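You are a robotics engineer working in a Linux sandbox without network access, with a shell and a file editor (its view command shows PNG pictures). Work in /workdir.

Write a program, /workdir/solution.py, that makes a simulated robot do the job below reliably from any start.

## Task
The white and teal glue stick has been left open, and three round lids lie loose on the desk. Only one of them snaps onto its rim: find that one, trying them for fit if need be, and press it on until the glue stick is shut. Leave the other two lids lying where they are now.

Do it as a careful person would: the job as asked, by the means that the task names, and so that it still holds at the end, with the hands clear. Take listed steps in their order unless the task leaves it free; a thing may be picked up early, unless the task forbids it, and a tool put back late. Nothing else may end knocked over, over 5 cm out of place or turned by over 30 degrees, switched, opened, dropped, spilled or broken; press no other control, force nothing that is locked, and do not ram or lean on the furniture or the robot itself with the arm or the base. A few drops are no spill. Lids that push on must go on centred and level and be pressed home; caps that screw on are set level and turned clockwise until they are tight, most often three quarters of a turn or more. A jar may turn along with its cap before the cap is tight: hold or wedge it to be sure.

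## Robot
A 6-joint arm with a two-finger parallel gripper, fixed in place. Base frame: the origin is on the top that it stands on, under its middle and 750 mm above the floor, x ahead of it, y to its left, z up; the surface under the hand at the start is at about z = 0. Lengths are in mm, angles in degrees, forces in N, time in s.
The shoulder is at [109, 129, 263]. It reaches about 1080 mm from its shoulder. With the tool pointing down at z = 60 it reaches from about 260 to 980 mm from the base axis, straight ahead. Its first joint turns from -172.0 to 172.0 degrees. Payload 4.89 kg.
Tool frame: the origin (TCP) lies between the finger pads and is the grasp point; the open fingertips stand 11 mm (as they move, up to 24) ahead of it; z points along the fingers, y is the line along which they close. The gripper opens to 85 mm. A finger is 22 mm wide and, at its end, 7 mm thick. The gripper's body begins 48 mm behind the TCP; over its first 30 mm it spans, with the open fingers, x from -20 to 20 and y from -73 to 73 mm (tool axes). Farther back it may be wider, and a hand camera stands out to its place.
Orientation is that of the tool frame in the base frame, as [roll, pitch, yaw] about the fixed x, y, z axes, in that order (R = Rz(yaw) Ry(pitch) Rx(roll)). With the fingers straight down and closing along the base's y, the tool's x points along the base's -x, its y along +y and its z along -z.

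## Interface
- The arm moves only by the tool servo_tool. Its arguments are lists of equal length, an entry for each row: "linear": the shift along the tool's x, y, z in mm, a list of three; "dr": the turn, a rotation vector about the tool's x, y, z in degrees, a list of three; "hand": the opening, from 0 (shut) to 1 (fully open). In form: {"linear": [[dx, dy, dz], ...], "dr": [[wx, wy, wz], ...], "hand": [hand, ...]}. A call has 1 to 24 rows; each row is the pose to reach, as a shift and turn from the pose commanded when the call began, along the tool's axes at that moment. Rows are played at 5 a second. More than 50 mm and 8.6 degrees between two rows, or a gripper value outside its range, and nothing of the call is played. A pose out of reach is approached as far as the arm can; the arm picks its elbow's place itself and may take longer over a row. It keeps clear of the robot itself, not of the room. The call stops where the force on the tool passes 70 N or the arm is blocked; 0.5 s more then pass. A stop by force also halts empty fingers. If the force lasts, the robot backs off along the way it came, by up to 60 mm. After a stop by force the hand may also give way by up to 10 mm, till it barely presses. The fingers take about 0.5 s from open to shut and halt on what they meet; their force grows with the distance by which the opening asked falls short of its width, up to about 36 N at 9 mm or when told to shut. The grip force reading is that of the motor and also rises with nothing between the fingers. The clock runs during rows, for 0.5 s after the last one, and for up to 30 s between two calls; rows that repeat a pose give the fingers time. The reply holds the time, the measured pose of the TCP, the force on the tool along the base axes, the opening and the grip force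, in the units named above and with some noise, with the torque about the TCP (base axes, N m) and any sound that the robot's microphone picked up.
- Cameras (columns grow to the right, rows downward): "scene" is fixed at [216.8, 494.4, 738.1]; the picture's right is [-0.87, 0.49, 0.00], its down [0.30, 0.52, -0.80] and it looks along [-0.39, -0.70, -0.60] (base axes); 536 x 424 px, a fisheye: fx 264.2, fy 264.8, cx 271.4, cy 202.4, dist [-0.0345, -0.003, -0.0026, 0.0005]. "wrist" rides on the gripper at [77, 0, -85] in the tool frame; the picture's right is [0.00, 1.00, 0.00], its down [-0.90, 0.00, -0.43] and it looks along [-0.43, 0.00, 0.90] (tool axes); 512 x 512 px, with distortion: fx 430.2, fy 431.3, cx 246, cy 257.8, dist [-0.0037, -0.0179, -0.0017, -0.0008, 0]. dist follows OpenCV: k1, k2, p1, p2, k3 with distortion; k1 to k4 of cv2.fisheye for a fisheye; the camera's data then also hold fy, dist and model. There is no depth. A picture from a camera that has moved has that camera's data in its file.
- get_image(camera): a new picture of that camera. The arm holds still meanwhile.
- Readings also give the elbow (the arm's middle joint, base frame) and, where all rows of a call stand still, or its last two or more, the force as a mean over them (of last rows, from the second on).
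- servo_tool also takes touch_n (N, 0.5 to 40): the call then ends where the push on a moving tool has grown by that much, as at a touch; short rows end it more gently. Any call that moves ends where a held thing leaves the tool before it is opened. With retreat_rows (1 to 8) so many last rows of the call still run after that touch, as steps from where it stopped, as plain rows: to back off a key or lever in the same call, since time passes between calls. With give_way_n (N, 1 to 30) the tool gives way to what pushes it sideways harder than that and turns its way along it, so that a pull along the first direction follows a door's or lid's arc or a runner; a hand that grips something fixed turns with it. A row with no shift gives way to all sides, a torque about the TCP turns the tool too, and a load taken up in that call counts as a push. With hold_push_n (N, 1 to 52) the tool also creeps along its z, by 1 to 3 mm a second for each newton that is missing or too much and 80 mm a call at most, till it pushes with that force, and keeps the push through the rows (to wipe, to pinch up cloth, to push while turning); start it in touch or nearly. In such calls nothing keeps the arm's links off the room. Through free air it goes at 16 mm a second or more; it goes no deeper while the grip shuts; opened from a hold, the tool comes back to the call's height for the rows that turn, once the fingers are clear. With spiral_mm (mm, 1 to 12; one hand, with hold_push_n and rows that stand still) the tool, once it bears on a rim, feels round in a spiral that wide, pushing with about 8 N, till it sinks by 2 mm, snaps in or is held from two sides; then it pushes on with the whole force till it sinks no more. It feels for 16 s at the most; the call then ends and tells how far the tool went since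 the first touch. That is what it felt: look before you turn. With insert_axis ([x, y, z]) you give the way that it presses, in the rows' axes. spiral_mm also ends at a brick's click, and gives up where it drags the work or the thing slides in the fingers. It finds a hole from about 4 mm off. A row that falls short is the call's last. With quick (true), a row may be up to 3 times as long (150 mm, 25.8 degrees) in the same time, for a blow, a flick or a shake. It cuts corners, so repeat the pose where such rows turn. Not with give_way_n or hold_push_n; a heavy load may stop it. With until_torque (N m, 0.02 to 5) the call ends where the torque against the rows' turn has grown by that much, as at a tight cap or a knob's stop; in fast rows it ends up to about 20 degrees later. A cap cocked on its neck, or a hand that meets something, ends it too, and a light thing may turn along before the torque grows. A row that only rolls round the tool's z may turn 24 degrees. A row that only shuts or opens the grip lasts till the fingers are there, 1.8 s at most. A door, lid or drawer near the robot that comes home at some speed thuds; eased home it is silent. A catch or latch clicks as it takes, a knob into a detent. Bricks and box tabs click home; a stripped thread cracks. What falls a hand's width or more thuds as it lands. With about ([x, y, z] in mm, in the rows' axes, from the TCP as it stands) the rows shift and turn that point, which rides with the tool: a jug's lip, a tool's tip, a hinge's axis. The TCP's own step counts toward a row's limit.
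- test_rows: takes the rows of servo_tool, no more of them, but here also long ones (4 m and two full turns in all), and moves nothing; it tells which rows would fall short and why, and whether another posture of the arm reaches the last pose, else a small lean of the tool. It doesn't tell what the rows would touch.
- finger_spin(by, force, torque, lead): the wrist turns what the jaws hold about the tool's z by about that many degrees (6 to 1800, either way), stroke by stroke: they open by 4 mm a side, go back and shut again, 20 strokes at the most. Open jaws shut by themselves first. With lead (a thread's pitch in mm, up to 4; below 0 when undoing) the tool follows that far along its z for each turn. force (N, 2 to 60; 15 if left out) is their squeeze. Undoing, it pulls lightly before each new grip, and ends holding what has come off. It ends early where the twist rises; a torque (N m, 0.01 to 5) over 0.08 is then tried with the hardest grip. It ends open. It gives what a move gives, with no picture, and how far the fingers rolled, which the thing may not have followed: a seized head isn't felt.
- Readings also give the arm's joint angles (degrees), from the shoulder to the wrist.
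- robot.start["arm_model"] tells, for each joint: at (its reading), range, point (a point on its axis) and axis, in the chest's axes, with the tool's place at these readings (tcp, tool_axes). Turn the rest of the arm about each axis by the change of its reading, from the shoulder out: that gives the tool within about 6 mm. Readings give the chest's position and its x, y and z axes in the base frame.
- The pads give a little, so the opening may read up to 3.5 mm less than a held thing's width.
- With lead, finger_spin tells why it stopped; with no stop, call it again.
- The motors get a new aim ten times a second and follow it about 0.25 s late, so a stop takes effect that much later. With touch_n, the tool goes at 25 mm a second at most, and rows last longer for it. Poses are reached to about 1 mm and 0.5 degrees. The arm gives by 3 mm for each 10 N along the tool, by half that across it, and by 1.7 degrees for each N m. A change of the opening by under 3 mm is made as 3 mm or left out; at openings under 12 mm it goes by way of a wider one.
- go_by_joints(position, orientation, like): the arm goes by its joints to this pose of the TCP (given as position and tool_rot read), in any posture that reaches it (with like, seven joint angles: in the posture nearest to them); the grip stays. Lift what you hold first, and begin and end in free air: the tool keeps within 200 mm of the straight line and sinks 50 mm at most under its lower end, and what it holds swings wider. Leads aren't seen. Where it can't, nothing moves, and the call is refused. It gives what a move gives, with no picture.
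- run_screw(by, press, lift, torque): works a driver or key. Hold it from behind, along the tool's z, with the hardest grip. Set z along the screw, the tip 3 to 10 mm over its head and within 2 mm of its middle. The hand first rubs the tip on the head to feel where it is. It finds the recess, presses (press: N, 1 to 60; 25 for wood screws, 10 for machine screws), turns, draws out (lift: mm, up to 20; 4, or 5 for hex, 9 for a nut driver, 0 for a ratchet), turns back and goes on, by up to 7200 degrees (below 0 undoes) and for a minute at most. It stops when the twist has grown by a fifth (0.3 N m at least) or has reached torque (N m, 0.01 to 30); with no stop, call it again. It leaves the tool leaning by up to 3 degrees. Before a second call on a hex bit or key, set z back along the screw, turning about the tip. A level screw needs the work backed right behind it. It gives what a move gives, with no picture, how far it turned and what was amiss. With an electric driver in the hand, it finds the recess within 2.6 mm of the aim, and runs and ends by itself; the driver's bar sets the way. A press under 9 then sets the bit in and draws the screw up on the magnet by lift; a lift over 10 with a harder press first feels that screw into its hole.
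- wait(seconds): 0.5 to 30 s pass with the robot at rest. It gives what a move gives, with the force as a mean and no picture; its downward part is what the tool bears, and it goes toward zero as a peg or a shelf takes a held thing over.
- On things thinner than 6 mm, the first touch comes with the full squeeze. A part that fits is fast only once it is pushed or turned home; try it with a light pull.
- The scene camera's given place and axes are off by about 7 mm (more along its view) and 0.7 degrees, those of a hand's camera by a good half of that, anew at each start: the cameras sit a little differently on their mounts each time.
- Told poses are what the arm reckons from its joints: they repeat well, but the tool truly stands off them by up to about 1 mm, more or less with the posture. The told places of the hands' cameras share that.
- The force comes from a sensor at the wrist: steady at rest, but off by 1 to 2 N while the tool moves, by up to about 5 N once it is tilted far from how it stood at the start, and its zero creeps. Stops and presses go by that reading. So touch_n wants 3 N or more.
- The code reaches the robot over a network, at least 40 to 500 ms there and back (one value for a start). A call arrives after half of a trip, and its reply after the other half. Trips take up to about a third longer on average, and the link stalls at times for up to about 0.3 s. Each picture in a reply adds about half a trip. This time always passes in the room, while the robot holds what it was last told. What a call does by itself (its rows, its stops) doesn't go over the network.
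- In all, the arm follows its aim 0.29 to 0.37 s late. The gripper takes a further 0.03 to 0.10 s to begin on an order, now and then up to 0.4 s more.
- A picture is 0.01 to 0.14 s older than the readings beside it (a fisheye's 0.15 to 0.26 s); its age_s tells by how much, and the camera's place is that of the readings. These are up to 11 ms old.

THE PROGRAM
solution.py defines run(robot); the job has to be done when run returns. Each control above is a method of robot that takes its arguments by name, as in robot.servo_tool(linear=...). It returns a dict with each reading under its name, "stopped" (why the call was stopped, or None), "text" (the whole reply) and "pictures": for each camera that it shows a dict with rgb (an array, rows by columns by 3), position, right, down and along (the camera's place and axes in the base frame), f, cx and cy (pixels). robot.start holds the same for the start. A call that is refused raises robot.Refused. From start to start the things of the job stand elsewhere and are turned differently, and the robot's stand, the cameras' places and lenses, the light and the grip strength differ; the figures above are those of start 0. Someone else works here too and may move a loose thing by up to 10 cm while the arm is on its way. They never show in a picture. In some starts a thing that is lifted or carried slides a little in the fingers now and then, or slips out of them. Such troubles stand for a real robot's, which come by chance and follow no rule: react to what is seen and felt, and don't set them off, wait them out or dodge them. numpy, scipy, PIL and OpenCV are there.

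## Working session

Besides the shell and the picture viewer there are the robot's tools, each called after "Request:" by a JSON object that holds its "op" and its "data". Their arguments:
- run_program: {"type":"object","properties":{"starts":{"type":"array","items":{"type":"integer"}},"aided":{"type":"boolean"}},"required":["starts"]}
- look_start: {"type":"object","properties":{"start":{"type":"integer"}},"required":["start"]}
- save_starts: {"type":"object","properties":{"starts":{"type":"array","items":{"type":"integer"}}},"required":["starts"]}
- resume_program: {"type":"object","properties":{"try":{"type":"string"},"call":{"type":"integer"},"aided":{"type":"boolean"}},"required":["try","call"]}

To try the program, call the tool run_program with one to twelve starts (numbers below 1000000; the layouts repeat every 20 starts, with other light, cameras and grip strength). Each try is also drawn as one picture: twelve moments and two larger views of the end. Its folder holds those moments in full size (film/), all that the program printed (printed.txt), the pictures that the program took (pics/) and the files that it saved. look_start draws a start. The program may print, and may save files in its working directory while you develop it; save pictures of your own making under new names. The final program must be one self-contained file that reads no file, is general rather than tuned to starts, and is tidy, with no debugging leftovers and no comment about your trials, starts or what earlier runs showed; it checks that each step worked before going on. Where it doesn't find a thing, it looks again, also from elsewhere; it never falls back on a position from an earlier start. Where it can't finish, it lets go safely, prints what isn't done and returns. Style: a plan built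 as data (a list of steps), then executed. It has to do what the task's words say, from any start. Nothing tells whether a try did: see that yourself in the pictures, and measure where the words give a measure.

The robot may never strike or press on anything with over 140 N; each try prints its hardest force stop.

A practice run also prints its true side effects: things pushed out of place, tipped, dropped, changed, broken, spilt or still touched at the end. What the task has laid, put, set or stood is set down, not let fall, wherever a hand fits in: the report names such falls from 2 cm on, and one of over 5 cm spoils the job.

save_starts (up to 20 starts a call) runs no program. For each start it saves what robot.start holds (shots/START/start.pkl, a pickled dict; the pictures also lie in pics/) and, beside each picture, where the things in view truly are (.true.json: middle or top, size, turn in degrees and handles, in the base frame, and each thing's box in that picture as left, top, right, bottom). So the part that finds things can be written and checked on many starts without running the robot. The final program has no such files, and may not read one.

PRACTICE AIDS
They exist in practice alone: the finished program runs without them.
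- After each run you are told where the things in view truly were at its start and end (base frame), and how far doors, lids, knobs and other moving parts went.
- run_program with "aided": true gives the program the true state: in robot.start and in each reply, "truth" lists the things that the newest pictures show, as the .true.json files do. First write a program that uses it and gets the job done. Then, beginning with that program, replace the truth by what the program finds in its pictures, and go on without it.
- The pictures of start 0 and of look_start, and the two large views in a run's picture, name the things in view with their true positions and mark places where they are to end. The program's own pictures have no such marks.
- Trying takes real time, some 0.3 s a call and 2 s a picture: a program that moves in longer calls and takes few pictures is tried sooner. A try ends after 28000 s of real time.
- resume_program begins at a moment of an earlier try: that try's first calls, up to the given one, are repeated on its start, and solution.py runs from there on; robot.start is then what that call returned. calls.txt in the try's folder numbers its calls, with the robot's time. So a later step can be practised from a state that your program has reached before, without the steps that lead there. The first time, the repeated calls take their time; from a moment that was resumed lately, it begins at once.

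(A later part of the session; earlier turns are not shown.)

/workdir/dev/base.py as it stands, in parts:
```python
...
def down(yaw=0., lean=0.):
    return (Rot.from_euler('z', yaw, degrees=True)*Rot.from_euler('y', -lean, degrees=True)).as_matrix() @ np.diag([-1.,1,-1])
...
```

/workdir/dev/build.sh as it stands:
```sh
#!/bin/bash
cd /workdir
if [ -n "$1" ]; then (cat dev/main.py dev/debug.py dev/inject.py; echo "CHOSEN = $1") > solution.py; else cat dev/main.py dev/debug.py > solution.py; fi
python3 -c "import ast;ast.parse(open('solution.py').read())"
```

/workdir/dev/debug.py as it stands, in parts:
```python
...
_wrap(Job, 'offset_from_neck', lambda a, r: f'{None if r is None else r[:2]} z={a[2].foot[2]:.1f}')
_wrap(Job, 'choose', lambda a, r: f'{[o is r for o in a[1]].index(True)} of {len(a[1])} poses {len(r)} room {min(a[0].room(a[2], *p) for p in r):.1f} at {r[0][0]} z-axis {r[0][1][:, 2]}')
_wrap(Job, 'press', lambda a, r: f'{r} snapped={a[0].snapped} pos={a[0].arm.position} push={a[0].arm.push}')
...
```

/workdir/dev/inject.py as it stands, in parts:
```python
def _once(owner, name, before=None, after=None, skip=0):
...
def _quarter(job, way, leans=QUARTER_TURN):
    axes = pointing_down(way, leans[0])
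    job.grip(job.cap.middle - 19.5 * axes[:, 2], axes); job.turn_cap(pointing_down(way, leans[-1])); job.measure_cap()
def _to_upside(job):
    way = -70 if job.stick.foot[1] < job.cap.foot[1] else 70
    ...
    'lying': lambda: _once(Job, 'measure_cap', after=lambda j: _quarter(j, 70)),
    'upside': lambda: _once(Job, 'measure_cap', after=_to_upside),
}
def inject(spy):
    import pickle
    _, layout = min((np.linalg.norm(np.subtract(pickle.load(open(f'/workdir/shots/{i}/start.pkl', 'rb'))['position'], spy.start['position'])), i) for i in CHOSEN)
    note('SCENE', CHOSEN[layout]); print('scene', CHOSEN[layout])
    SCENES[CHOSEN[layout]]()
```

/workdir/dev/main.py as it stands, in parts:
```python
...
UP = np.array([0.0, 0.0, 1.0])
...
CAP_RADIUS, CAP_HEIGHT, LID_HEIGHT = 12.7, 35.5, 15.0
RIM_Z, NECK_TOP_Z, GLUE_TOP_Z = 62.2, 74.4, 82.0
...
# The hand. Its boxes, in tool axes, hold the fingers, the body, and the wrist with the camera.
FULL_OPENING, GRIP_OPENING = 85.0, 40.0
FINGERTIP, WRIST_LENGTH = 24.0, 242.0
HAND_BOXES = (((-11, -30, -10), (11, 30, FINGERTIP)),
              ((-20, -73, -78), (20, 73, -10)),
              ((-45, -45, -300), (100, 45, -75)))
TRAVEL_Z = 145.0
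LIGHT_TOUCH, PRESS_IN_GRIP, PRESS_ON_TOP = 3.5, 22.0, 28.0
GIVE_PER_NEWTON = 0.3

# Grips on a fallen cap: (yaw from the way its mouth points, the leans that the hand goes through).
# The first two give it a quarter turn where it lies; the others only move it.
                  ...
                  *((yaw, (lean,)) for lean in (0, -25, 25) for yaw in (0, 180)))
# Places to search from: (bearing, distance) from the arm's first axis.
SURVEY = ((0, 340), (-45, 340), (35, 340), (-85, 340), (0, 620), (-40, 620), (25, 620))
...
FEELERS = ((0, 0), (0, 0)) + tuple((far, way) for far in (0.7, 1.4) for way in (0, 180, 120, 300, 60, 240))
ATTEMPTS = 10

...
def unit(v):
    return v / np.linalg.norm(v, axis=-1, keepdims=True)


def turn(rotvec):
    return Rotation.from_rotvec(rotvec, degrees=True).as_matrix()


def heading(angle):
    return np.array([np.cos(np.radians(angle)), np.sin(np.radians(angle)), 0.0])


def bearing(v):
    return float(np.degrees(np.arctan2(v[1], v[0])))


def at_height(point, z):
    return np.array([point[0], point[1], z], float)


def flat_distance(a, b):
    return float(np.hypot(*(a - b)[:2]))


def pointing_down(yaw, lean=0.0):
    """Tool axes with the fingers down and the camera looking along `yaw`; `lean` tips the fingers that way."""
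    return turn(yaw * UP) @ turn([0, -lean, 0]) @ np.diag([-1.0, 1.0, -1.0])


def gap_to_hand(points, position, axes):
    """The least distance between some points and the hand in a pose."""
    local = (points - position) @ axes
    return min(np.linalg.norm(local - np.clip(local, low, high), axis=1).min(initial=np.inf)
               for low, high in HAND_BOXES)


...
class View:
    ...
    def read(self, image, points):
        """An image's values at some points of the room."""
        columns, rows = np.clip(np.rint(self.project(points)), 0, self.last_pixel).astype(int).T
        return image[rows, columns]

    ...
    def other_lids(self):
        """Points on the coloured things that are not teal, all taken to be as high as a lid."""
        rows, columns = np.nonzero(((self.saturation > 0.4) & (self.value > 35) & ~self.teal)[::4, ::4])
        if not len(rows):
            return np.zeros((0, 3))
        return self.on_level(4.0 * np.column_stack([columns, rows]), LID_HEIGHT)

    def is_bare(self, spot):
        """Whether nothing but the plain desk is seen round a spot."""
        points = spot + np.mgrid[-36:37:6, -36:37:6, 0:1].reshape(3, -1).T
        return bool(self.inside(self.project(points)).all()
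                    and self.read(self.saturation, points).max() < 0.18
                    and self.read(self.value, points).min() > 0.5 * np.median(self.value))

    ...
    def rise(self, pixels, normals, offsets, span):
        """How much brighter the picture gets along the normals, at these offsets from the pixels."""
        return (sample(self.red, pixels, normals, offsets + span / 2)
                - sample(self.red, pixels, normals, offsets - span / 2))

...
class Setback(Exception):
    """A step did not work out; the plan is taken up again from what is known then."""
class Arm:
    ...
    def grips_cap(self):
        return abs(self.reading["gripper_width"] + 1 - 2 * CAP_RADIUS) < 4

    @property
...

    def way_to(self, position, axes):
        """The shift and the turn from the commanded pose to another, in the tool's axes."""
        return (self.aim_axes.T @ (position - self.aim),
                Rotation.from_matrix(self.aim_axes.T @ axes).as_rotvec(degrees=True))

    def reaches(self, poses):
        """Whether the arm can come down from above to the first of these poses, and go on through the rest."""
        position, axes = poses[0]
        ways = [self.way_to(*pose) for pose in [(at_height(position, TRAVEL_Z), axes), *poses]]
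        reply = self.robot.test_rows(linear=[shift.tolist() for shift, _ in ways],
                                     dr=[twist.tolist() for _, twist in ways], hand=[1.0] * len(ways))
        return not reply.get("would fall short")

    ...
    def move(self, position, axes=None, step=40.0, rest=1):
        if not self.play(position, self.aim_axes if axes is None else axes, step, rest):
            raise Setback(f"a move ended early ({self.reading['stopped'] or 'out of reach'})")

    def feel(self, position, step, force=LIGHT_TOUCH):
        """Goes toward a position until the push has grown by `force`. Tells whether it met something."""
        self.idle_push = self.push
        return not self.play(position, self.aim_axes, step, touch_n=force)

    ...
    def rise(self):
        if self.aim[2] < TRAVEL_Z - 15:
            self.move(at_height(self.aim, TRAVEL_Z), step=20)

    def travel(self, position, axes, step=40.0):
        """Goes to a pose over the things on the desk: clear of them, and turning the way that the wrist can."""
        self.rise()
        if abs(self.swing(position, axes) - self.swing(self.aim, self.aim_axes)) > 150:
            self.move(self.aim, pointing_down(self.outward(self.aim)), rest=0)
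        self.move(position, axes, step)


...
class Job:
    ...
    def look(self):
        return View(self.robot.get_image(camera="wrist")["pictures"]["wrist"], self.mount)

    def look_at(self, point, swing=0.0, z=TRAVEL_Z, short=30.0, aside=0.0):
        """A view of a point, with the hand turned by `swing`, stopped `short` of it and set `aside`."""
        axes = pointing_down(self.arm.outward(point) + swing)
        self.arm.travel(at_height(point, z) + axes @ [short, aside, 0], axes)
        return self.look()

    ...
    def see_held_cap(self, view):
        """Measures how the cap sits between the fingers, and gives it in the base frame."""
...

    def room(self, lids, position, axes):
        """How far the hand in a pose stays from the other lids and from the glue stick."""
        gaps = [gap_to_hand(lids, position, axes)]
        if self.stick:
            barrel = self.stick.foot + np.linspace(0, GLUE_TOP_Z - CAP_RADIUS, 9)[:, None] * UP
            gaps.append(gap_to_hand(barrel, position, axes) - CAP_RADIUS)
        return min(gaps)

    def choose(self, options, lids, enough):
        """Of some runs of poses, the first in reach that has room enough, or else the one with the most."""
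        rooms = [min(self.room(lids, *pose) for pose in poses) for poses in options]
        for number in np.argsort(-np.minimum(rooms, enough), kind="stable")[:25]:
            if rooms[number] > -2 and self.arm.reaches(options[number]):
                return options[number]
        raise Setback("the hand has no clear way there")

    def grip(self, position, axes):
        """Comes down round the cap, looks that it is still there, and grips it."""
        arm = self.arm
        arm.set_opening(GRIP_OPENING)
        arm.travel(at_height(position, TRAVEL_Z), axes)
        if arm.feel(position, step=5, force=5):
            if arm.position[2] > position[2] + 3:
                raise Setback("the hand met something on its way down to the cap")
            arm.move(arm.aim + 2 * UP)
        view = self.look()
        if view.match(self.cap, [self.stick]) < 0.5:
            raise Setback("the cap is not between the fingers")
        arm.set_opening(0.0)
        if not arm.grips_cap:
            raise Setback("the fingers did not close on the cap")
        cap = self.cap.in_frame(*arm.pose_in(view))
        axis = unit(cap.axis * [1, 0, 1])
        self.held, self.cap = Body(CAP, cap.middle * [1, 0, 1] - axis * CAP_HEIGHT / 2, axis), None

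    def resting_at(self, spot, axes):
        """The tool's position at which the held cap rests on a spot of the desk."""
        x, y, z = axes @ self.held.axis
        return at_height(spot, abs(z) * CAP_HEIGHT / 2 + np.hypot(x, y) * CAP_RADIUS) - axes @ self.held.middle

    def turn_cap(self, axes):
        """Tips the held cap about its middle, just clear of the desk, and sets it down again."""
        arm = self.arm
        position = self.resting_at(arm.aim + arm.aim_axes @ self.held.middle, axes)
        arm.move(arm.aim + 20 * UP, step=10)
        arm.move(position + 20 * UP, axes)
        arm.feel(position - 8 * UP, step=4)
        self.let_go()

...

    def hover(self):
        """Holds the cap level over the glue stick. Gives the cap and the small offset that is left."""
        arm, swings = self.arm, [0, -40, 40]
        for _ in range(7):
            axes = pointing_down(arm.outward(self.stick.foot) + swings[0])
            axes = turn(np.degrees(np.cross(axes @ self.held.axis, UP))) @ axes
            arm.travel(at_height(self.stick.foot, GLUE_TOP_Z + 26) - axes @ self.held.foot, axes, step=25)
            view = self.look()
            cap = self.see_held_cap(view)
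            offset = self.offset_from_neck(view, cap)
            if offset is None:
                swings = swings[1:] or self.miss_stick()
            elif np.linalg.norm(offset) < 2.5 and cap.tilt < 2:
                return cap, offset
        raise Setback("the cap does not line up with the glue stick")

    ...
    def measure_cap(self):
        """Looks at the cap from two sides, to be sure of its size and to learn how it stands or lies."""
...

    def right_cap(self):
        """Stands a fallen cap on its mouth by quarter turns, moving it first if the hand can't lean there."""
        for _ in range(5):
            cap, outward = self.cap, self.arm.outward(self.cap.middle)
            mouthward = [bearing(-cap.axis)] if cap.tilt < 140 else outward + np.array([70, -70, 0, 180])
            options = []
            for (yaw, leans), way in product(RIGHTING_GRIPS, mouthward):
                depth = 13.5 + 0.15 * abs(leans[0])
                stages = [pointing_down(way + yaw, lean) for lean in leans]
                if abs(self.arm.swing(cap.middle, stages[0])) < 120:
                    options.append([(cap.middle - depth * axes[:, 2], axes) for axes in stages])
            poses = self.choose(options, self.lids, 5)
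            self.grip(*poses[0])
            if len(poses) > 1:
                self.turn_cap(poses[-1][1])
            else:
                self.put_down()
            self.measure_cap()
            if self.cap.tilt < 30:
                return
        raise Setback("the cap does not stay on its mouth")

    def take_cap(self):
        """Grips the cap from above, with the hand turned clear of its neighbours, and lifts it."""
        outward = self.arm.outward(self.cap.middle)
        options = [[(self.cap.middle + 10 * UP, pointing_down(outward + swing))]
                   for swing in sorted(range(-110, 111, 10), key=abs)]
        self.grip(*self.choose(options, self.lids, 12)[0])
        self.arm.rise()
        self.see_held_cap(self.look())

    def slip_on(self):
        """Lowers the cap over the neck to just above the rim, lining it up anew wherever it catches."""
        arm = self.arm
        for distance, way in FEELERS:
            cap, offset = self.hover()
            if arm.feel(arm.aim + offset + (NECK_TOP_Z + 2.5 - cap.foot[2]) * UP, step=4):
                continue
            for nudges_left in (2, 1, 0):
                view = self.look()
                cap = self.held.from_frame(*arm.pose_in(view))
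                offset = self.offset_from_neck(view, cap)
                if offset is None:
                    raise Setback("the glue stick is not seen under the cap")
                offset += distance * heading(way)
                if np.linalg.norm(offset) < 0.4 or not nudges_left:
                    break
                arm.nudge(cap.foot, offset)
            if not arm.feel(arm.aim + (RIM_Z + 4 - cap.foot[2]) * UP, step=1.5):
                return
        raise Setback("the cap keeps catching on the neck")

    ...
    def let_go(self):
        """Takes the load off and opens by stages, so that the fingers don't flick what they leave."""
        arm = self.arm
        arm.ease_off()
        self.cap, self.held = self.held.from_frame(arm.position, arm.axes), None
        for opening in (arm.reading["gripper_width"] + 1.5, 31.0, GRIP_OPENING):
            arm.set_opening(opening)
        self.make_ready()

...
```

```bash
cd /workdir; python3 - <<'EOF'
s=open('dev/main.py').read()
def sub(a,b,new):
    global s
    i=s.index(a); j=s.index(b,i); s=s[:i]+new+s[j:]
def rep(a,b):
    global s
    assert s.count(a)==1,(a,s.count(a)); s=s.replace(a,b)
rep('85.0, 40.0','85.0, 46.0')
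rep('(((-11, -30, -10), (11, 30, FINGERTIP)),','(((-11, -32, -10), (11, 32, FINGERTIP)),')
rep('TRAVEL_Z = 145.0\n','TRAVEL_Z, NEAREST, FARTHEST = 145.0, 280.0, 890.0\n')
rep('ATTEMPTS = 10','ATTEMPTS = 12')
sub('# Grips on a fallen cap','# Places to search from','''# The leans that the hand goes through to give a fallen cap a quarter turn.
QUARTER_TURN = (35, -10, -55)
''')
rep('''        return abs(self.reading["gripper_width"] + 1 - 2 * CAP_RADIUS) < 4
''','''        return any(abs(self.reading["gripper_width"] + 1 - size) < 4 for size in (2 * CAP_RADIUS, CAP_HEIGHT))
''')
rep('''    def way_to(self''','''    def within_reach(self, position):
        """The nearest position that the arm reaches with the fingers down."""
        distance = flat_distance(position, self.first_axis)
        return position + (np.clip(distance, NEAREST, FARTHEST) - distance) * heading(self.outward(position))

    def way_to(self''')
rep('''        self.arm.travel(at_height(point, z) + axes @ [short, aside, 0], axes)
''','''        self.arm.travel(self.arm.within_reach(at_height(point, z) + axes @ [short, aside, 0]), axes)
''')
sub('    def room(self','    def grip(self','''    def room(self, lids, position, axes):
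        """How far the hand in a pose stays from the other lids, and from the glue stick unless the cap is on it."""
        gaps = [gap_to_hand(lids, position, axes)]
        if self.stick and not (self.cap and self.cap.middle[2] > RIM_Z):
            barrel = self.stick.foot + np.linspace(0, GLUE_TOP_Z - CAP_RADIUS, 9)[:, None] * UP
            gaps.append(gap_to_hand(barrel, position, axes) - CAP_RADIUS)
        return min(gaps)

    def choose(self, options, lids, enough, least):
        """Of some runs of poses, the first in reach with `enough` room, or else the roomiest; None if none will do."""
        options = [poses for poses in options if abs(self.arm.swing(*poses[0])) < 120]
        rooms = [min(self.room(lids, *pose) for pose in poses) for poses in options]
        for number in np.argsort(-np.minimum(rooms, enough), kind="stable")[:30]:
            if rooms[number] >= least and self.arm.reaches(options[number]):
                return options[number]
        return None

    def fingertip_poses(self, yaw, leans, back=0.0):
        """Poses with the cap in the fingertips, as deep as the desk allows and set `back` from its middle."""
        middle, depth = self.cap.middle - back * heading(yaw), 13.5 + 0.15 * abs(leans[0])
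        return [(middle - depth * axes[:, 2], axes) for axes in (pointing_down(yaw, lean) for lean in leans)]

''')
rep('''        axis = unit(cap.axis * [1, 0, 1])
''','''        axis = unit(cap.axis * ([0, 1, 0] if abs(cap.axis[1]) > 0.7 else [1, 0, 1]))
''')
sub('    def turn_cap(self','    def hover(self','''    def turn_cap(self, poses):
        """Grips the cap, tips it about its middle just clear of the desk, and sets it down again."""
        arm, axes = self.arm, poses[-1][1]
        self.grip(*poses[0])
        position = self.resting_at(arm.aim + arm.aim_axes @ self.held.middle, axes)
        arm.move(arm.aim + 20 * UP, step=10)
        arm.move(position + 20 * UP, axes)
        arm.feel(position - 8 * UP, step=4)
        self.let_go()

    def move_cap(self):
        """Takes the cap out of a tight spot, by its sides or by its ends, with the hand leaning away if need be."""
        yaws = bearing(self.cap.axis) + np.arange(0, 360, 90 if 30 < self.cap.tilt < 150 else 30)
        options = [self.fingertip_poses(yaw, [lean], 0.25 * lean) for lean in (0, -25, 25) for yaw in yaws]
        poses = self.choose(options, self.lids, enough=10, least=-2)
        if not poses:
            raise Setback("the hand has no clear way to the cap")
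        self.grip(*poses[0])
        self.put_down()

    def put_down(self):
        """Sets the held cap down as it is, on a bare spot where the hand has room to turn it, and lets go."""
        arm, here = self.arm, at_height(self.arm.aim, 0)
        lean, crosswise = np.degrees(np.arcsin(-arm.aim_axes[2, 0])), 90 * round(abs(self.held.axis[1]))
        view = self.look_at(here, z=200, short=0)
        spots = [spot for spot in here + np.mgrid[-210:211:30, -210:211:30, 0:1].reshape(3, -1).T
                 if 380 < flat_distance(spot, arm.first_axis) < 820 and view.is_bare(spot)]
        options = []
        for spot, side in product(sorted(spots, key=lambda spot: flat_distance(spot, here)), (-1, 1)):
            yaw = arm.outward(spot) + 70 * side
            stages = [pointing_down(yaw - crosswise * side, lean)] + [pointing_down(yaw, a) for a in QUARTER_TURN]
            options.append([(self.resting_at(spot, stages[0]), axes) for axes in stages])
        poses = self.choose(options, view.other_lids(), enough=20, least=0)
        if not poses:
            raise Setback("no bare spot for the cap is in view")
        position, axes = poses[0]
        arm.travel(at_height(position, TRAVEL_Z), axes, step=25)
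        arm.feel(position - 8 * UP, step=4)
        self.let_go()

''')
sub('    def right_cap(self','    def slip_on','''    def right_cap(self):
        """Stands a fallen cap on its mouth by quarter turns, moving it first if the hand can't lean there."""
        for _ in range(5):
            outward = self.arm.outward(self.cap.middle)
            mouthward = [bearing(-self.cap.axis)] if self.cap.tilt < 150 else outward + np.array([70, -70, 0, 180])
            options = [self.fingertip_poses(way, QUARTER_TURN) for way in mouthward]
            options += [self.fingertip_poses(way + 180, QUARTER_TURN[::-1]) for way in mouthward]
            if poses := self.choose(options, self.lids, enough=10, least=4):
                self.turn_cap(poses)
            else:
                self.move_cap()
            self.measure_cap()
            if self.cap.tilt < 30:
                return
        raise Setback("the cap does not stay on its mouth")

    def take_cap(self):
        """Grips the cap from above, with the hand turned clear of its neighbours, and lifts it."""
        outward = self.arm.outward(self.cap.middle)
        options = [[(self.cap.middle + 10 * UP, pointing_down(outward + swing))]
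                   for swing in sorted(range(-110, 111, 10), key=abs)]
        poses = self.choose(options, self.lids, enough=12, least=2)
        if not poses:
            self.move_cap()
            raise Setback("it stood in a tight spot, and was moved out of it first")
        self.grip(*poses[0])
        self.arm.rise()
        self.see_held_cap(self.look())

''')
rep('''        for opening in (arm.reading["gripper_width"] + 1.5, 31.0, GRIP_OPENING):
''','''        for opening in (*arm.reading["gripper_width"] + np.array([1.5, 6.5]), GRIP_OPENING):
''')
open('dev/main.py','w').write(s)

d=open('dev/debug.py').read()
d=d.replace("lambda a, r: f'{[o is r","lambda a, r: 'none' if not r else f'{[o is r")
open('dev/debug.py','w').write(d)
d=open('dev/inject.py').read()
d=d.replace('''    axes = pointing_down(way, leans[0])
    job.grip(job.cap.middle - 19.5 * axes[:, 2], axes); job.turn_cap(pointing_down(way, leans[-1])); job.measure_cap()
''','''    job.turn_cap(job.fingertip_poses(way, leans)); job.measure_cap()
def _beside(job, angle, gap=29):
    """Lays the cap down, then carries it by its ends or sides next to the stick."""
    _quarter(job, -70 if job.stick.foot[1] < job.cap.foot[1] else 70)
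    arm, lean = job.arm, 25
    yaw = bearing(job.cap.axis) + angle
    if abs((yaw - arm.outward(job.cap.middle) + 180) % 360 - 180) > 100: yaw += 180
    job.grip(*job.fingertip_poses(yaw, [lean], 6)[0])
    yaw = arm.outward(job.stick.foot) + (80 if job.stick.foot[1] > 0 else -80); axes = pointing_down(yaw, lean)
    p = job.resting_at(job.stick.foot - gap * heading(yaw), axes)
    arm.travel(at_height(p, 160), axes); arm.feel(p - 8 * UP, step=4); job.let_go(); job.measure_cap()
''')
d=d.replace("    'upside':","    'beside': lambda: _once(Job, 'measure_cap', after=lambda j: _beside(j, 90)),\n    'upside':")
open('dev/inject.py','w').write(d)
EOF
awk 'length>120{print FILENAME": "FNR": "length}' dev/main.py
dev/build.sh "{15:'edge',19:'transit',13:'beside',17:'beside'}"
```

```text
(no output)
```

Request:
{"op": "run_program", "data": {"starts": [15,19,13,17], "aided": true}}

```text
start 15: the program ran to its end; ended at 422 s after 235 calls; force stops 0; side effects: none; picture: runs/024_start15/film.png
truly, at the start (base frame, mm): glue stick middle [396.0, 60.0, 41.0], turned -112.0 degrees; short piece of twine middle [463.0, 291.0, 3.0]; self-adhesive button middle [475.0, 271.0, 4.0], turned 20.0 degrees; heart sticker middle [500.0, 303.0, 2.0], turned 0.0 degrees; scrapbook page middle [520.0, 346.0, 2.0], turned -5.0 degrees; long piece of twine middle [580.0, 328.0, 5.0]; star sticker middle [450.0, 453.0, 3.0], turned 0.0 degrees; ticket booth sticker middle [631.0, 333.0, 6.0], turned 0.0 degrees; wide white paper strip middle [259.0, 476.0, 4.0], its own corners [[227.0, 456.0, 6.0], [239.0, 445.0, 8.0], [281.0, 505.0, 1.0], [227.0, 456.0, 6.0]], 100% lying open; lid middle [320.0, 79.0, 8.0], turned 0.0 degrees; narrow white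 paper strip middle [250.0, 472.0, 5.0], its own corners [[222.0, 443.0, 9.0], [284.0, 492.0, 4.0], [279.0, 502.0, 1.0], [216.0, 451.0, 7.0]], 100% lying open; small black paper scrap middle [286.0, 502.0, 0.0], its own corners [[279.0, 489.0, 0.0], [299.0, 499.0, 0.0], [294.0, 515.0, 0.0], [273.0, 503.0, 0.0]], 100% lying open; checked paper scrap middle [470.0, 562.0, 0.0], its own corners [[425.0, 551.0, 0.0], [509.0, 538.0, 0.0], [515.0, 573.0, 0.0], [431.0, 586.0, 0.0]], 100% lying open; scalloped paper offcut middle [241.0, 480.0, 3.0], its own corners [[197.0, 428.0, 9.0], [295.0, 507.0, 3.0], [286.0, 520.0, 0.0], [191.0, 466.0, 2.0]], 100% lying open
truly, at the end (base frame, mm): glue stick middle [396.0, 60.0, 41.0], turned -112.0 degrees; glue stick cap middle [396.0, 60.0, 80.0], turned 66.0 degrees; lid middle [320.0, 79.0, 8.0], turned 0.0 degrees; self-adhesive button middle [475.0, 271.0, 4.0], turned 20.0 degrees; short piece of twine middle [463.0, 291.0, 3.0]; heart sticker middle [500.0, 303.0, 2.0], turned 0.0 degrees; lid middle [670.0, 99.0, 8.0], turned 0.0 degrees; long piece of twine middle [580.0, 328.0, 5.0]; scrapbook page middle [520.0, 346.0, 2.0], turned -5.0 degrees; ticket booth sticker middle [631.0, 333.0, 6.0], turned 0.0 degrees; star sticker middle [450.0, 453.0, 3.0], turned 0.0 degrees
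scene edge
Could not slip the cap over the neck: the cap has left the fingers.
Could not slip the cap over the neck: a move ended early (stopped in row 7: the held thing left the tool; the commanded pose is now the measured one).
Could not stand the cap up: a move ended early (stopped in row 6: the held thing left the tool; the commanded pose is now the measured one).
Could not slip the cap over the neck: a move ended early (stopped in row 5: the held thing left the tool; the commanded pose is now the measured one).
The glue stick is shut.

start 19: the program ran to its end; ended at 185 s after 134 calls; force stops 0; side effects: none; picture: runs/024_start19/film.png
truly, at the start (base frame, mm): glue stick middle [458.0, -429.0, 41.0], turned 82.0 degrees; lid middle [267.0, -309.0, 8.0], turned 135.0 degrees; glue stick cap middle [226.0, -240.0, 18.0], turned 135.0 degrees; self-adhesive button middle [109.0, -492.0, 4.0], turned 155.0 degrees; short piece of twine middle [103.0, -515.0, 3.0]; scrapbook page middle [24.0, -514.0, 2.0], turned 130.0 degrees; film strip paper middle [316.0, -660.0, 0.0], its own corners [[341.0, -646.0, 0.0], [310.0, -631.0, 0.0], [291.0, -673.0, 0.0], [321.0, -688.0, 0.0]], 100% lying open; black paper offcut middle [368.0, -673.0, 0.0], its own corners [[401.0, -649.0, 0.0], [348.0, -643.0, 0.0], [333.0, -692.0, 0.0], [390.0, -709.0, 0.0]], 100% lying open; lid middle [528.0, -542.0, 8.0], turned 135.0 degrees; backing card middle [342.0, -722.0, 2.0], its own corners [[425.0, -739.0, 1.0], [345.0, -639.0, 1.0], [259.0, -703.0, 3.0], [339.0, -807.0, 4.0]], 100% lying open; sheet of clear wrapping film middle [346.0, -723.0, 1.0], its own corners [[435.0, -743.0, 0.0], [351.0, -631.0, 0.0], [254.0, -701.0, 2.0], [344.0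, -815.0, 3.0]], 100% lying open
truly, at the end (base frame, mm): glue stick middle [457.0, -427.0, 41.0], turned 82.0 degrees; glue stick cap middle [457.0, -427.0, 80.0], turned -137.0 degrees; lid middle [528.0, -542.0, 8.0], turned 135.0 degrees
scene transit
Could not slip the cap over the neck: the cap has left the fingers.
Could not take the cap: it stood in a tight spot, and was moved out of it first.
The glue stick is shut.

start 13: the program ran to its end; ended at 243 s after 112 calls; force stops 0; side effects: none; picture: runs/024_start13/film.png
truly, at the start (base frame, mm): glue stick middle [393.0, -19.0, 41.0], turned 174.0 degrees; self-adhesive button middle [475.0, 271.0, 4.0], turned 20.0 degrees; short piece of twine middle [463.0, 291.0, 3.0]; glue stick cap middle [570.0, 10.0, 18.0], turned 0.0 degrees; heart sticker middle [500.0, 303.0, 2.0], turned 0.0 degrees; lid middle [320.0, 59.0, 8.0], turned 0.0 degrees; lid middle [670.0, 79.0, 8.0], turned 0.0 degrees; long piece of twine middle [580.0, 328.0, 5.0]; scrapbook page middle [520.0, 346.0, 2.0], turned -5.0 degrees; ticket booth sticker middle [631.0, 333.0, 6.0], turned 0.0 degrees; star sticker middle [450.0, 453.0, 3.0], turned 0.0 degrees
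truly, at the end (base frame, mm): glue stick middle [392.0, -19.0, 41.0], turned 174.0 degrees; glue stick cap middle [392.0, -19.0, 80.0], turned -83.0 degrees; lid middle [320.0, 59.0, 8.0], turned 0.0 degrees; lid middle [670.0, 79.0, 8.0], turned 0.0 degrees; self-adhesive button middle [475.0, 271.0, 4.0], turned 20.0 degrees; short piece of twine middle [463.0, 291.0, 3.0]; heart sticker middle [500.0, 303.0, 2.0], turned 0.0 degrees; long piece of twine middle [580.0, 328.0, 5.0]; scrapbook page middle [520.0, 346.0, 2.0], turned -5.0 degrees
scene beside
Could not stand the cap up: a move ended early (stopped in row 8: the held thing left the tool; the commanded pose is now the measured one).
The glue stick is shut.

start 17: the program ran to its end; ended at 218 s after 114 calls; force stops 0; side effects: none; picture: runs/024_start17/film.png
truly, at the start (base frame, mm): glue stick middle [346.0, 83.0, 41.0], turned 48.0 degrees; self-adhesive button middle [475.0, 271.0, 4.0], turned 20.0 degrees; short piece of twine middle [463.0, 291.0, 3.0]; heart sticker middle [500.0, 303.0, 2.0], turned 0.0 degrees; long piece of twine middle [580.0, 328.0, 5.0]; scrapbook page middle [520.0, 346.0, 2.0], turned -5.0 degrees; glue stick cap middle [570.0, 10.0, 18.0], turned 0.0 degrees; ticket booth sticker middle [631.0, 333.0, 6.0], turned 0.0 degrees; lid middle [320.0, -35.0, 8.0], turned 0.0 degrees; lid middle [670.0, -15.0, 8.0], turned 0.0 degrees
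truly, at the end (base frame, mm): glue stick middle [346.0, 83.0, 41.0], turned 48.0 degrees; glue stick cap middle [346.0, 83.0, 80.0], turned -59.0 degrees; lid middle [320.0, -35.0, 8.0], turned 0.0 degrees; short piece of twine middle [463.0, 291.0, 3.0]; lid middle [670.0, -15.0, 8.0], turned 0.0 degrees; scrapbook page middle [520.0, 346.0, 2.0], turned -5.0 degrees; long piece of twine middle [580.0, 328.0, 5.0]
scene beside
The glue stick is shut.
```

```bash
cd /workdir; for s in 15 19 13 17; do echo "=== $s"; grep -E "INJECT|left the tool;|choose|between f|gripped|fit_between|press |picture \[" runs/024_start$s/log.txt | grep -v setback | sed "s/('ick', \[[^]]*\], 0), //; s/; the commanded.*//; s/z-axis//" | cut -c1-120 | awk '/picture/{k=$0; sub(/^\[[0-9]+\] picture /,"",k); if(k==last) next; last=k} {print}' | head -$([ $s = 15 ] && echo 75 || echo 24); done
```

```text
=== 15
[2] picture [('cap', [570.0, 10.0, 18.0], 0)]
  choose 0 of 23 poses 1 room 53.6 at [570.68  10.2   26.89]  [ 0.  0. -1.]
  between fingers 0.87
  gripped 24.4 29.1
[22] picture [('cap', [570.0, 10.0, 135.0], 0)]
  fit_between_pads q0.61
[24] picture [('cap', [394.0, 60.0, 125.0], 0)]
  fit_between_pads q0.61
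INJECT after hover
[32] picture [('cap', [555.0, 44.0, 13.0], 90)]
  choose none
  choose 0 of 12 poses 1 room 54.3 at [556.39  44.51  24.64]  [ 0.  0. -1.]
  between fingers 0.85
  gripped 24.8 28.7
[46] picture [('cap', [555.0, 45.0, 188.0], 89)]
  choose 1 of 66 poses 4 room 26.4 at [556.41  44.59  25.91]  [ 0.  0. -1.]
[57] picture [('cap', [556.0, 44.0, 12.0], 89)]
  choose 0 of 2 poses 3 room 15.4 at [559.97  54.34  26.37]  [-0.15 -0.55 -0.82]
  between fingers 0.82
  gripped 24.8 28.4
[77] picture [('cap', [556.0, 38.0, 18.0], 0)]
  choose 0 of 23 poses 1 room 53.6 at [556.81  38.49  26.64]  [ 0.  0. -1.]
  between fingers 0.87
  gripped 24.8 28.8
[87] picture [('cap', [556.0, 38.0, 136.0], 0)]
  fit_between_pads q0.59
[88] t=154.8 heard=None pos=[408.7, 58.4, 135.7] F=[-0.5, -0.5, 0.2] w=0.0 stopped=stopped in row 7: the held thing left
[92] picture [('cap', [437.0, 89.0, 13.0], 90)]
  choose none
  choose 3 of 12 poses 1 room 15.5 at [438.2   89.75  25.13]  [ 0.  0. -1.]
  between fingers 0.92
  gripped 34.9 29.0
[105] picture [('cap', [437.0, 90.0, 188.0], 90)]
  choose 21 of 34 poses 4 room 23.1 at [498.13  -0.23  26.16]  [ 0. -0. -1.]
[107] t=184.3 heard=thud pos=[497.7, -0.6, 144.9] F=[-0.3, -0.4, -0.3] w=0.0 stopped=stopped in row 6: the held thing le
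[111] picture [('cap', [422.0, -23.0, 13.0], 90)]
  choose none
  choose 0 of 12 poses 1 room 26.8 at [422.56 -23.26  25.34]  [ 0.  0. -1.]
  between fingers 0.88
  gripped 24.4 28.2
[124] picture [('cap', [421.0, -23.0, 189.0], 90)]
  choose 7 of 28 poses 4 room 40.9 at [452.45 -83.44  26.12]  [ 0.  0. -1.]
[135] picture [('cap', [451.0, -84.0, 13.0], 90)]
  choose 0 of 2 poses 3 room 44.5 at [458.23 -74.94  26.94]  [-0.31 -0.48 -0.82]
  between fingers 0.87
  gripped 24.8 28.9
[154] picture [('cap', [452.0, -86.0, 18.0], 0)]
  choose 0 of 23 poses 1 room 76.4 at [452.31 -86.08  26.88]  [ 0.  0. -1.]
  between fingers 0.86
  gripped 24.8 28.4
[164] picture [('cap', [452.0, -86.0, 136.0], 0)]
  fit_between_pads q0.61
[165] t=294.3 heard=None pos=[416.2, 6.8, 138.5] F=[-1.2, 0.1, -0.2] w=0.0 stopped=stopped in row 5: the held thing left
[169] picture [('cap', [421.0, -33.0, 13.0], 90)]
  choose none
  choose 2 of 12 poses 1 room 21.1 at [421.55 -32.6   25.18]  [ 0.  0. -1.]
  between fingers 0.88
  gripped 24.8 29.1
[182] picture [('cap', [422.0, -32.0, 187.0], 90)]
  choose 3 of 34 poses 4 room 23.1 at [451.23 -63.18  27.12]  [-0. -0. -1.]
[193] picture [('cap', [452.0, -64.0, 13.0], 90)]
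  choose 0 of 2 poses 3 room 24.8 at [447.35 -72.62  26.72]  [ 0.29  0.5  -0.82]
  between fingers 0.72
  gripped 25.2 28.7
[212] picture [('cap', [454.0, -61.0, 18.0], 0)]
  choose 0 of 23 poses 1 room 55.3 at [454.93 -61.09  27.08]  [ 0.  0. -1.]
  between fingers 0.86
  gripped 24.8 28.1
[222] picture [('cap', [454.0, -61.0, 135.0], 0)]
  fit_between_pads q0.62
[224] picture [('cap', [394.0, 60.0, 126.0], 0)]
  fit_between_pads q0.61
[226] picture [('cap', [396.0, 60.0, 95.0], 0)]
== press the cap home
  press True snapped=True pos=[396.8  60.2  89.3] push=0.2
=== 19
[2] picture []
[4] picture [('cap', [226.0, -240.0, 18.0], 0)]
[6] picture [('ick', [458.0, -429.0, 41.0], 0)]
[14] picture [('cap', [226.0, -240.0, 18.0], 0)]
  choose 0 of 23 poses 1 room 37.0 at [ 226.25 -238.61   27.42]  [ 0.  0. -1.]
  between fingers 0.84
  gripped 24.8 21.3
[24] picture [('cap', [227.0, -240.0, 136.0], 0)]
  fit_between_pads q0.45
INJECT before hover
[30] picture [('ick', [458.0, -429.0, 41.0], 0)]
[36] picture []
[38] picture [('cap', [177.0, -220.0, 18.0], 0)]
  choose none
  choose 21 of 36 poses 1 room 54.5 at [ 181.94 -230.37   33.34]  [-0.16  0.39 -0.91]
  between fingers 0.89
  gripped 24.8 21.3
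[87] picture [('cap', [189.0, -244.0, 180.0], 25)]
  choose 1 of 6 poses 4 room 23.0 at [ 372.43 -254.49   33.95]  [-0.37 -0.21 -0.91]
[98] picture [('cap', [362.0, -261.0, 18.0], 0)]
  choose 0 of 23 poses 1 room 22.8 at [ 361.6  -258.81   27.29]  [ 0.  0. -1.]
  between fingers 0.87
  gripped 24.8 20.8
[108] picture [('cap', [362.0, -260.0, 135.0], 0)]
=== 13
[2] picture [('cap', [570.0, 10.0, 18.0], 0)]
INJECT after measure_cap
  between fingers 0.83
  gripped 24.8 24.2
[29] picture [('cap', [570.0, 9.0, 13.0], 90)]
  between fingers 0.89
  gripped 34.7 24.2
[47] picture [('cap', [389.0, 10.0, 13.0], 90)]
  choose none
  choose 7 of 12 poses 1 room 10.4 at [387.74  23.38  26.8 ]  [ 0.06 -0.42 -0.91]
  between fingers 0.86
  gripped 35.2 23.7
[60] picture [('cap', [381.0, 23.0, 182.0], 90)]
  choose 7 of 8 poses 4 room 13.4 at [610.66  19.31  27.78]  [-0.4   0.13 -0.91]
[62] t=139.7 heard=thud pos=[553.3, 20.2, 158.9] F=[0.6, -0.4, 0.6] w=0.0 stopped=stopped in row 8: the held thing left 
[66] picture [('cap', [804.0, -49.0, 13.0], 90)]
  choose 0 of 2 poses 3 room 71.1 at [806.06 -38.39  27.03]  [-0.12 -0.56 -0.82]
  between fingers 0.79
  gripped 24.8 23.8
[88] picture [('cap', [805.0, -49.0, 18.0], 0)]
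  choose 0 of 23 poses 1 room 100.5 at [804.18 -49.28  26.96]  [ 0.  0. -1.]
  between fingers 0.82
  gripped 24.8 23.8
[98] picture [('cap', [805.0, -49.0, 136.0], 0)]
=== 17
[2] picture [('cap', [570.0, 10.0, 18.0], 0)]
INJECT after measure_cap
  between fingers 0.76
  gripped 25.0 37.9
[30] picture [('cap', [574.0, 8.0, 13.0], 90)]
  between fingers 0.85
  gripped 35.2 37.5
[48] picture [('cap', [350.0, 52.0, 12.0], 90)]
  choose none
  choose 5 of 12 poses 1 room 11.0 at [352.8   38.45  26.7 ]  [-0.02  0.42 -0.91]
  between fingers 0.8
  gripped 35.2 38.2
[60] picture [('cap', [346.0, 39.0, 180.0], 91)]
  choose 2 of 8 poses 4 room 31.7 at [454.68 -79.89  28.7 ]  [-0.42 -0.06 -0.91]
[71] picture [('cap', [443.0, -80.0, 12.0], 90)]
  choose 0 of 2 poses 3 room 19.3 at [444.51 -91.67  26.52]  [-0.06  0.57 -0.82]
  between fingers 0.78
  gripped 25.0 37.6
[91] picture [('cap', [442.0, -80.0, 18.0], 0)]
  choose 0 of 23 poses 1 room 85.8 at [442.75 -80.55  26.85]  [ 0.  0. -1.]
  between fingers 0.9
  gripped 24.3 37.5
[101] picture [('cap', [442.0, -79.0, 135.0], 0)]
  fit_between_pads q0.65
```

```bash
cd /workdir; python3 -m pyflakes dev/main.py 2>&1 | head; python3 - <<'EOF'
import re,ast
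s=open('dev/main.py').read()
names=set()
for n in ast.walk(ast.parse(s)):
    if isinstance(n,(ast.FunctionDef,ast.ClassDef)): names.add(n.name)
    if isinstance(n,ast.Name) and n.id.isupper(): names.add(n.id)
    if isinstance(n,ast.Attribute) and isinstance(n.ctx,ast.Store): names.add(n.attr)
print('used once:',[n for n in names if len(re.findall(r'\b'+n+r'\b',s))<2])
print(len(s.splitlines()), max(map(len,s.splitlines())))
EOF
cp dev/main.py solution.py; sed -n 16,54p solution.py
```

```text
python3.13: No module named pyflakes
used once: ['run']
976 119

ORIGIN = np.zeros(3)
UP = np.array([0.0, 0.0, 1.0])

# Round things are stacks of cylinders: (radius, from height, to height, colour).
PALE, TEAL = 1, 2
CAP_RADIUS, CAP_HEIGHT, LID_HEIGHT = 12.7, 35.5, 15.0
RIM_Z, NECK_TOP_Z, GLUE_TOP_Z = 62.2, 74.4, 82.0
CAP = ((CAP_RADIUS, 0.0, CAP_HEIGHT - 1, TEAL), (CAP_RADIUS - 0.4, CAP_HEIGHT - 1, CAP_HEIGHT, TEAL))
BARREL = ((12.25, 0.0, 58.7, PALE), (12.25, 58.7, RIM_Z, TEAL))
OPEN_STICK = BARREL + ((9.7, RIM_Z, NECK_TOP_Z, TEAL), (8.15, NECK_TOP_Z, GLUE_TOP_Z, PALE))
SHUT_STICK = BARREL + tuple((r, RIM_Z + low, RIM_Z + high, c) for r, low, high, c in CAP)

# The camera's shift and turn from its told place, and the pixels by which blur eats into a dark outline.
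MOUNT_AS_TOLD = np.array([0, 0, 0, 0, 0, 0, 0.6])
GOOD_SIGHTING, GOOD_HOLD = 0.2, 0.3

# How far off a guess is likely to be. Each row is a motion: a shift and a turn.
ON_DESK = np.diag([10.0, 10, 1, 0, 0, 0])[:3]
NEAR_DESK = np.diag([10.0, 10, 5, 0, 0, 15])[[0, 1, 2, 5]]
ANY_POSE = np.diag([10.0, 10, 10, 10, 10, 15])
BETWEEN_PADS = np.diag([3.0, 1, 5, 0, 5, 0])[[0, 1, 2, 4]]

# The hand. Its boxes, in tool axes, hold the fingers, the body, and the wrist with the camera.
FULL_OPENING, GRIP_OPENING = 85.0, 46.0
FINGERTIP, WRIST_LENGTH = 24.0, 242.0
HAND_BOXES = (((-11, -32, -10), (11, 32, FINGERTIP)),
              ((-20, -73, -78), (20, 73, -10)),
              ((-45, -45, -300), (100, 45, -75)))
TRAVEL_Z, NEAREST, FARTHEST = 145.0, 280.0, 890.0
LIGHT_TOUCH, PRESS_IN_GRIP, PRESS_ON_TOP = 3.5, 22.0, 28.0
GIVE_PER_NEWTON = 0.3

# The leans that the hand goes through to give a fallen cap a quarter turn.
QUARTER_TURN = (35, -10, -55)
# Places to search from: (bearing, distance) from the arm's first axis.
SURVEY = ((0, 340), (-45, 340), (35, 340), (-85, 340), (0, 620), (-40, 620), (25, 620))
# Places to measure the glue stick from, as look_at takes them. The last two are spares.
STICK_VIEWS = ((0, 240, 0, 0), (-55, 140, 0, 40), (0, 140, -40, 0), (55, 140, 0, -40),
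```

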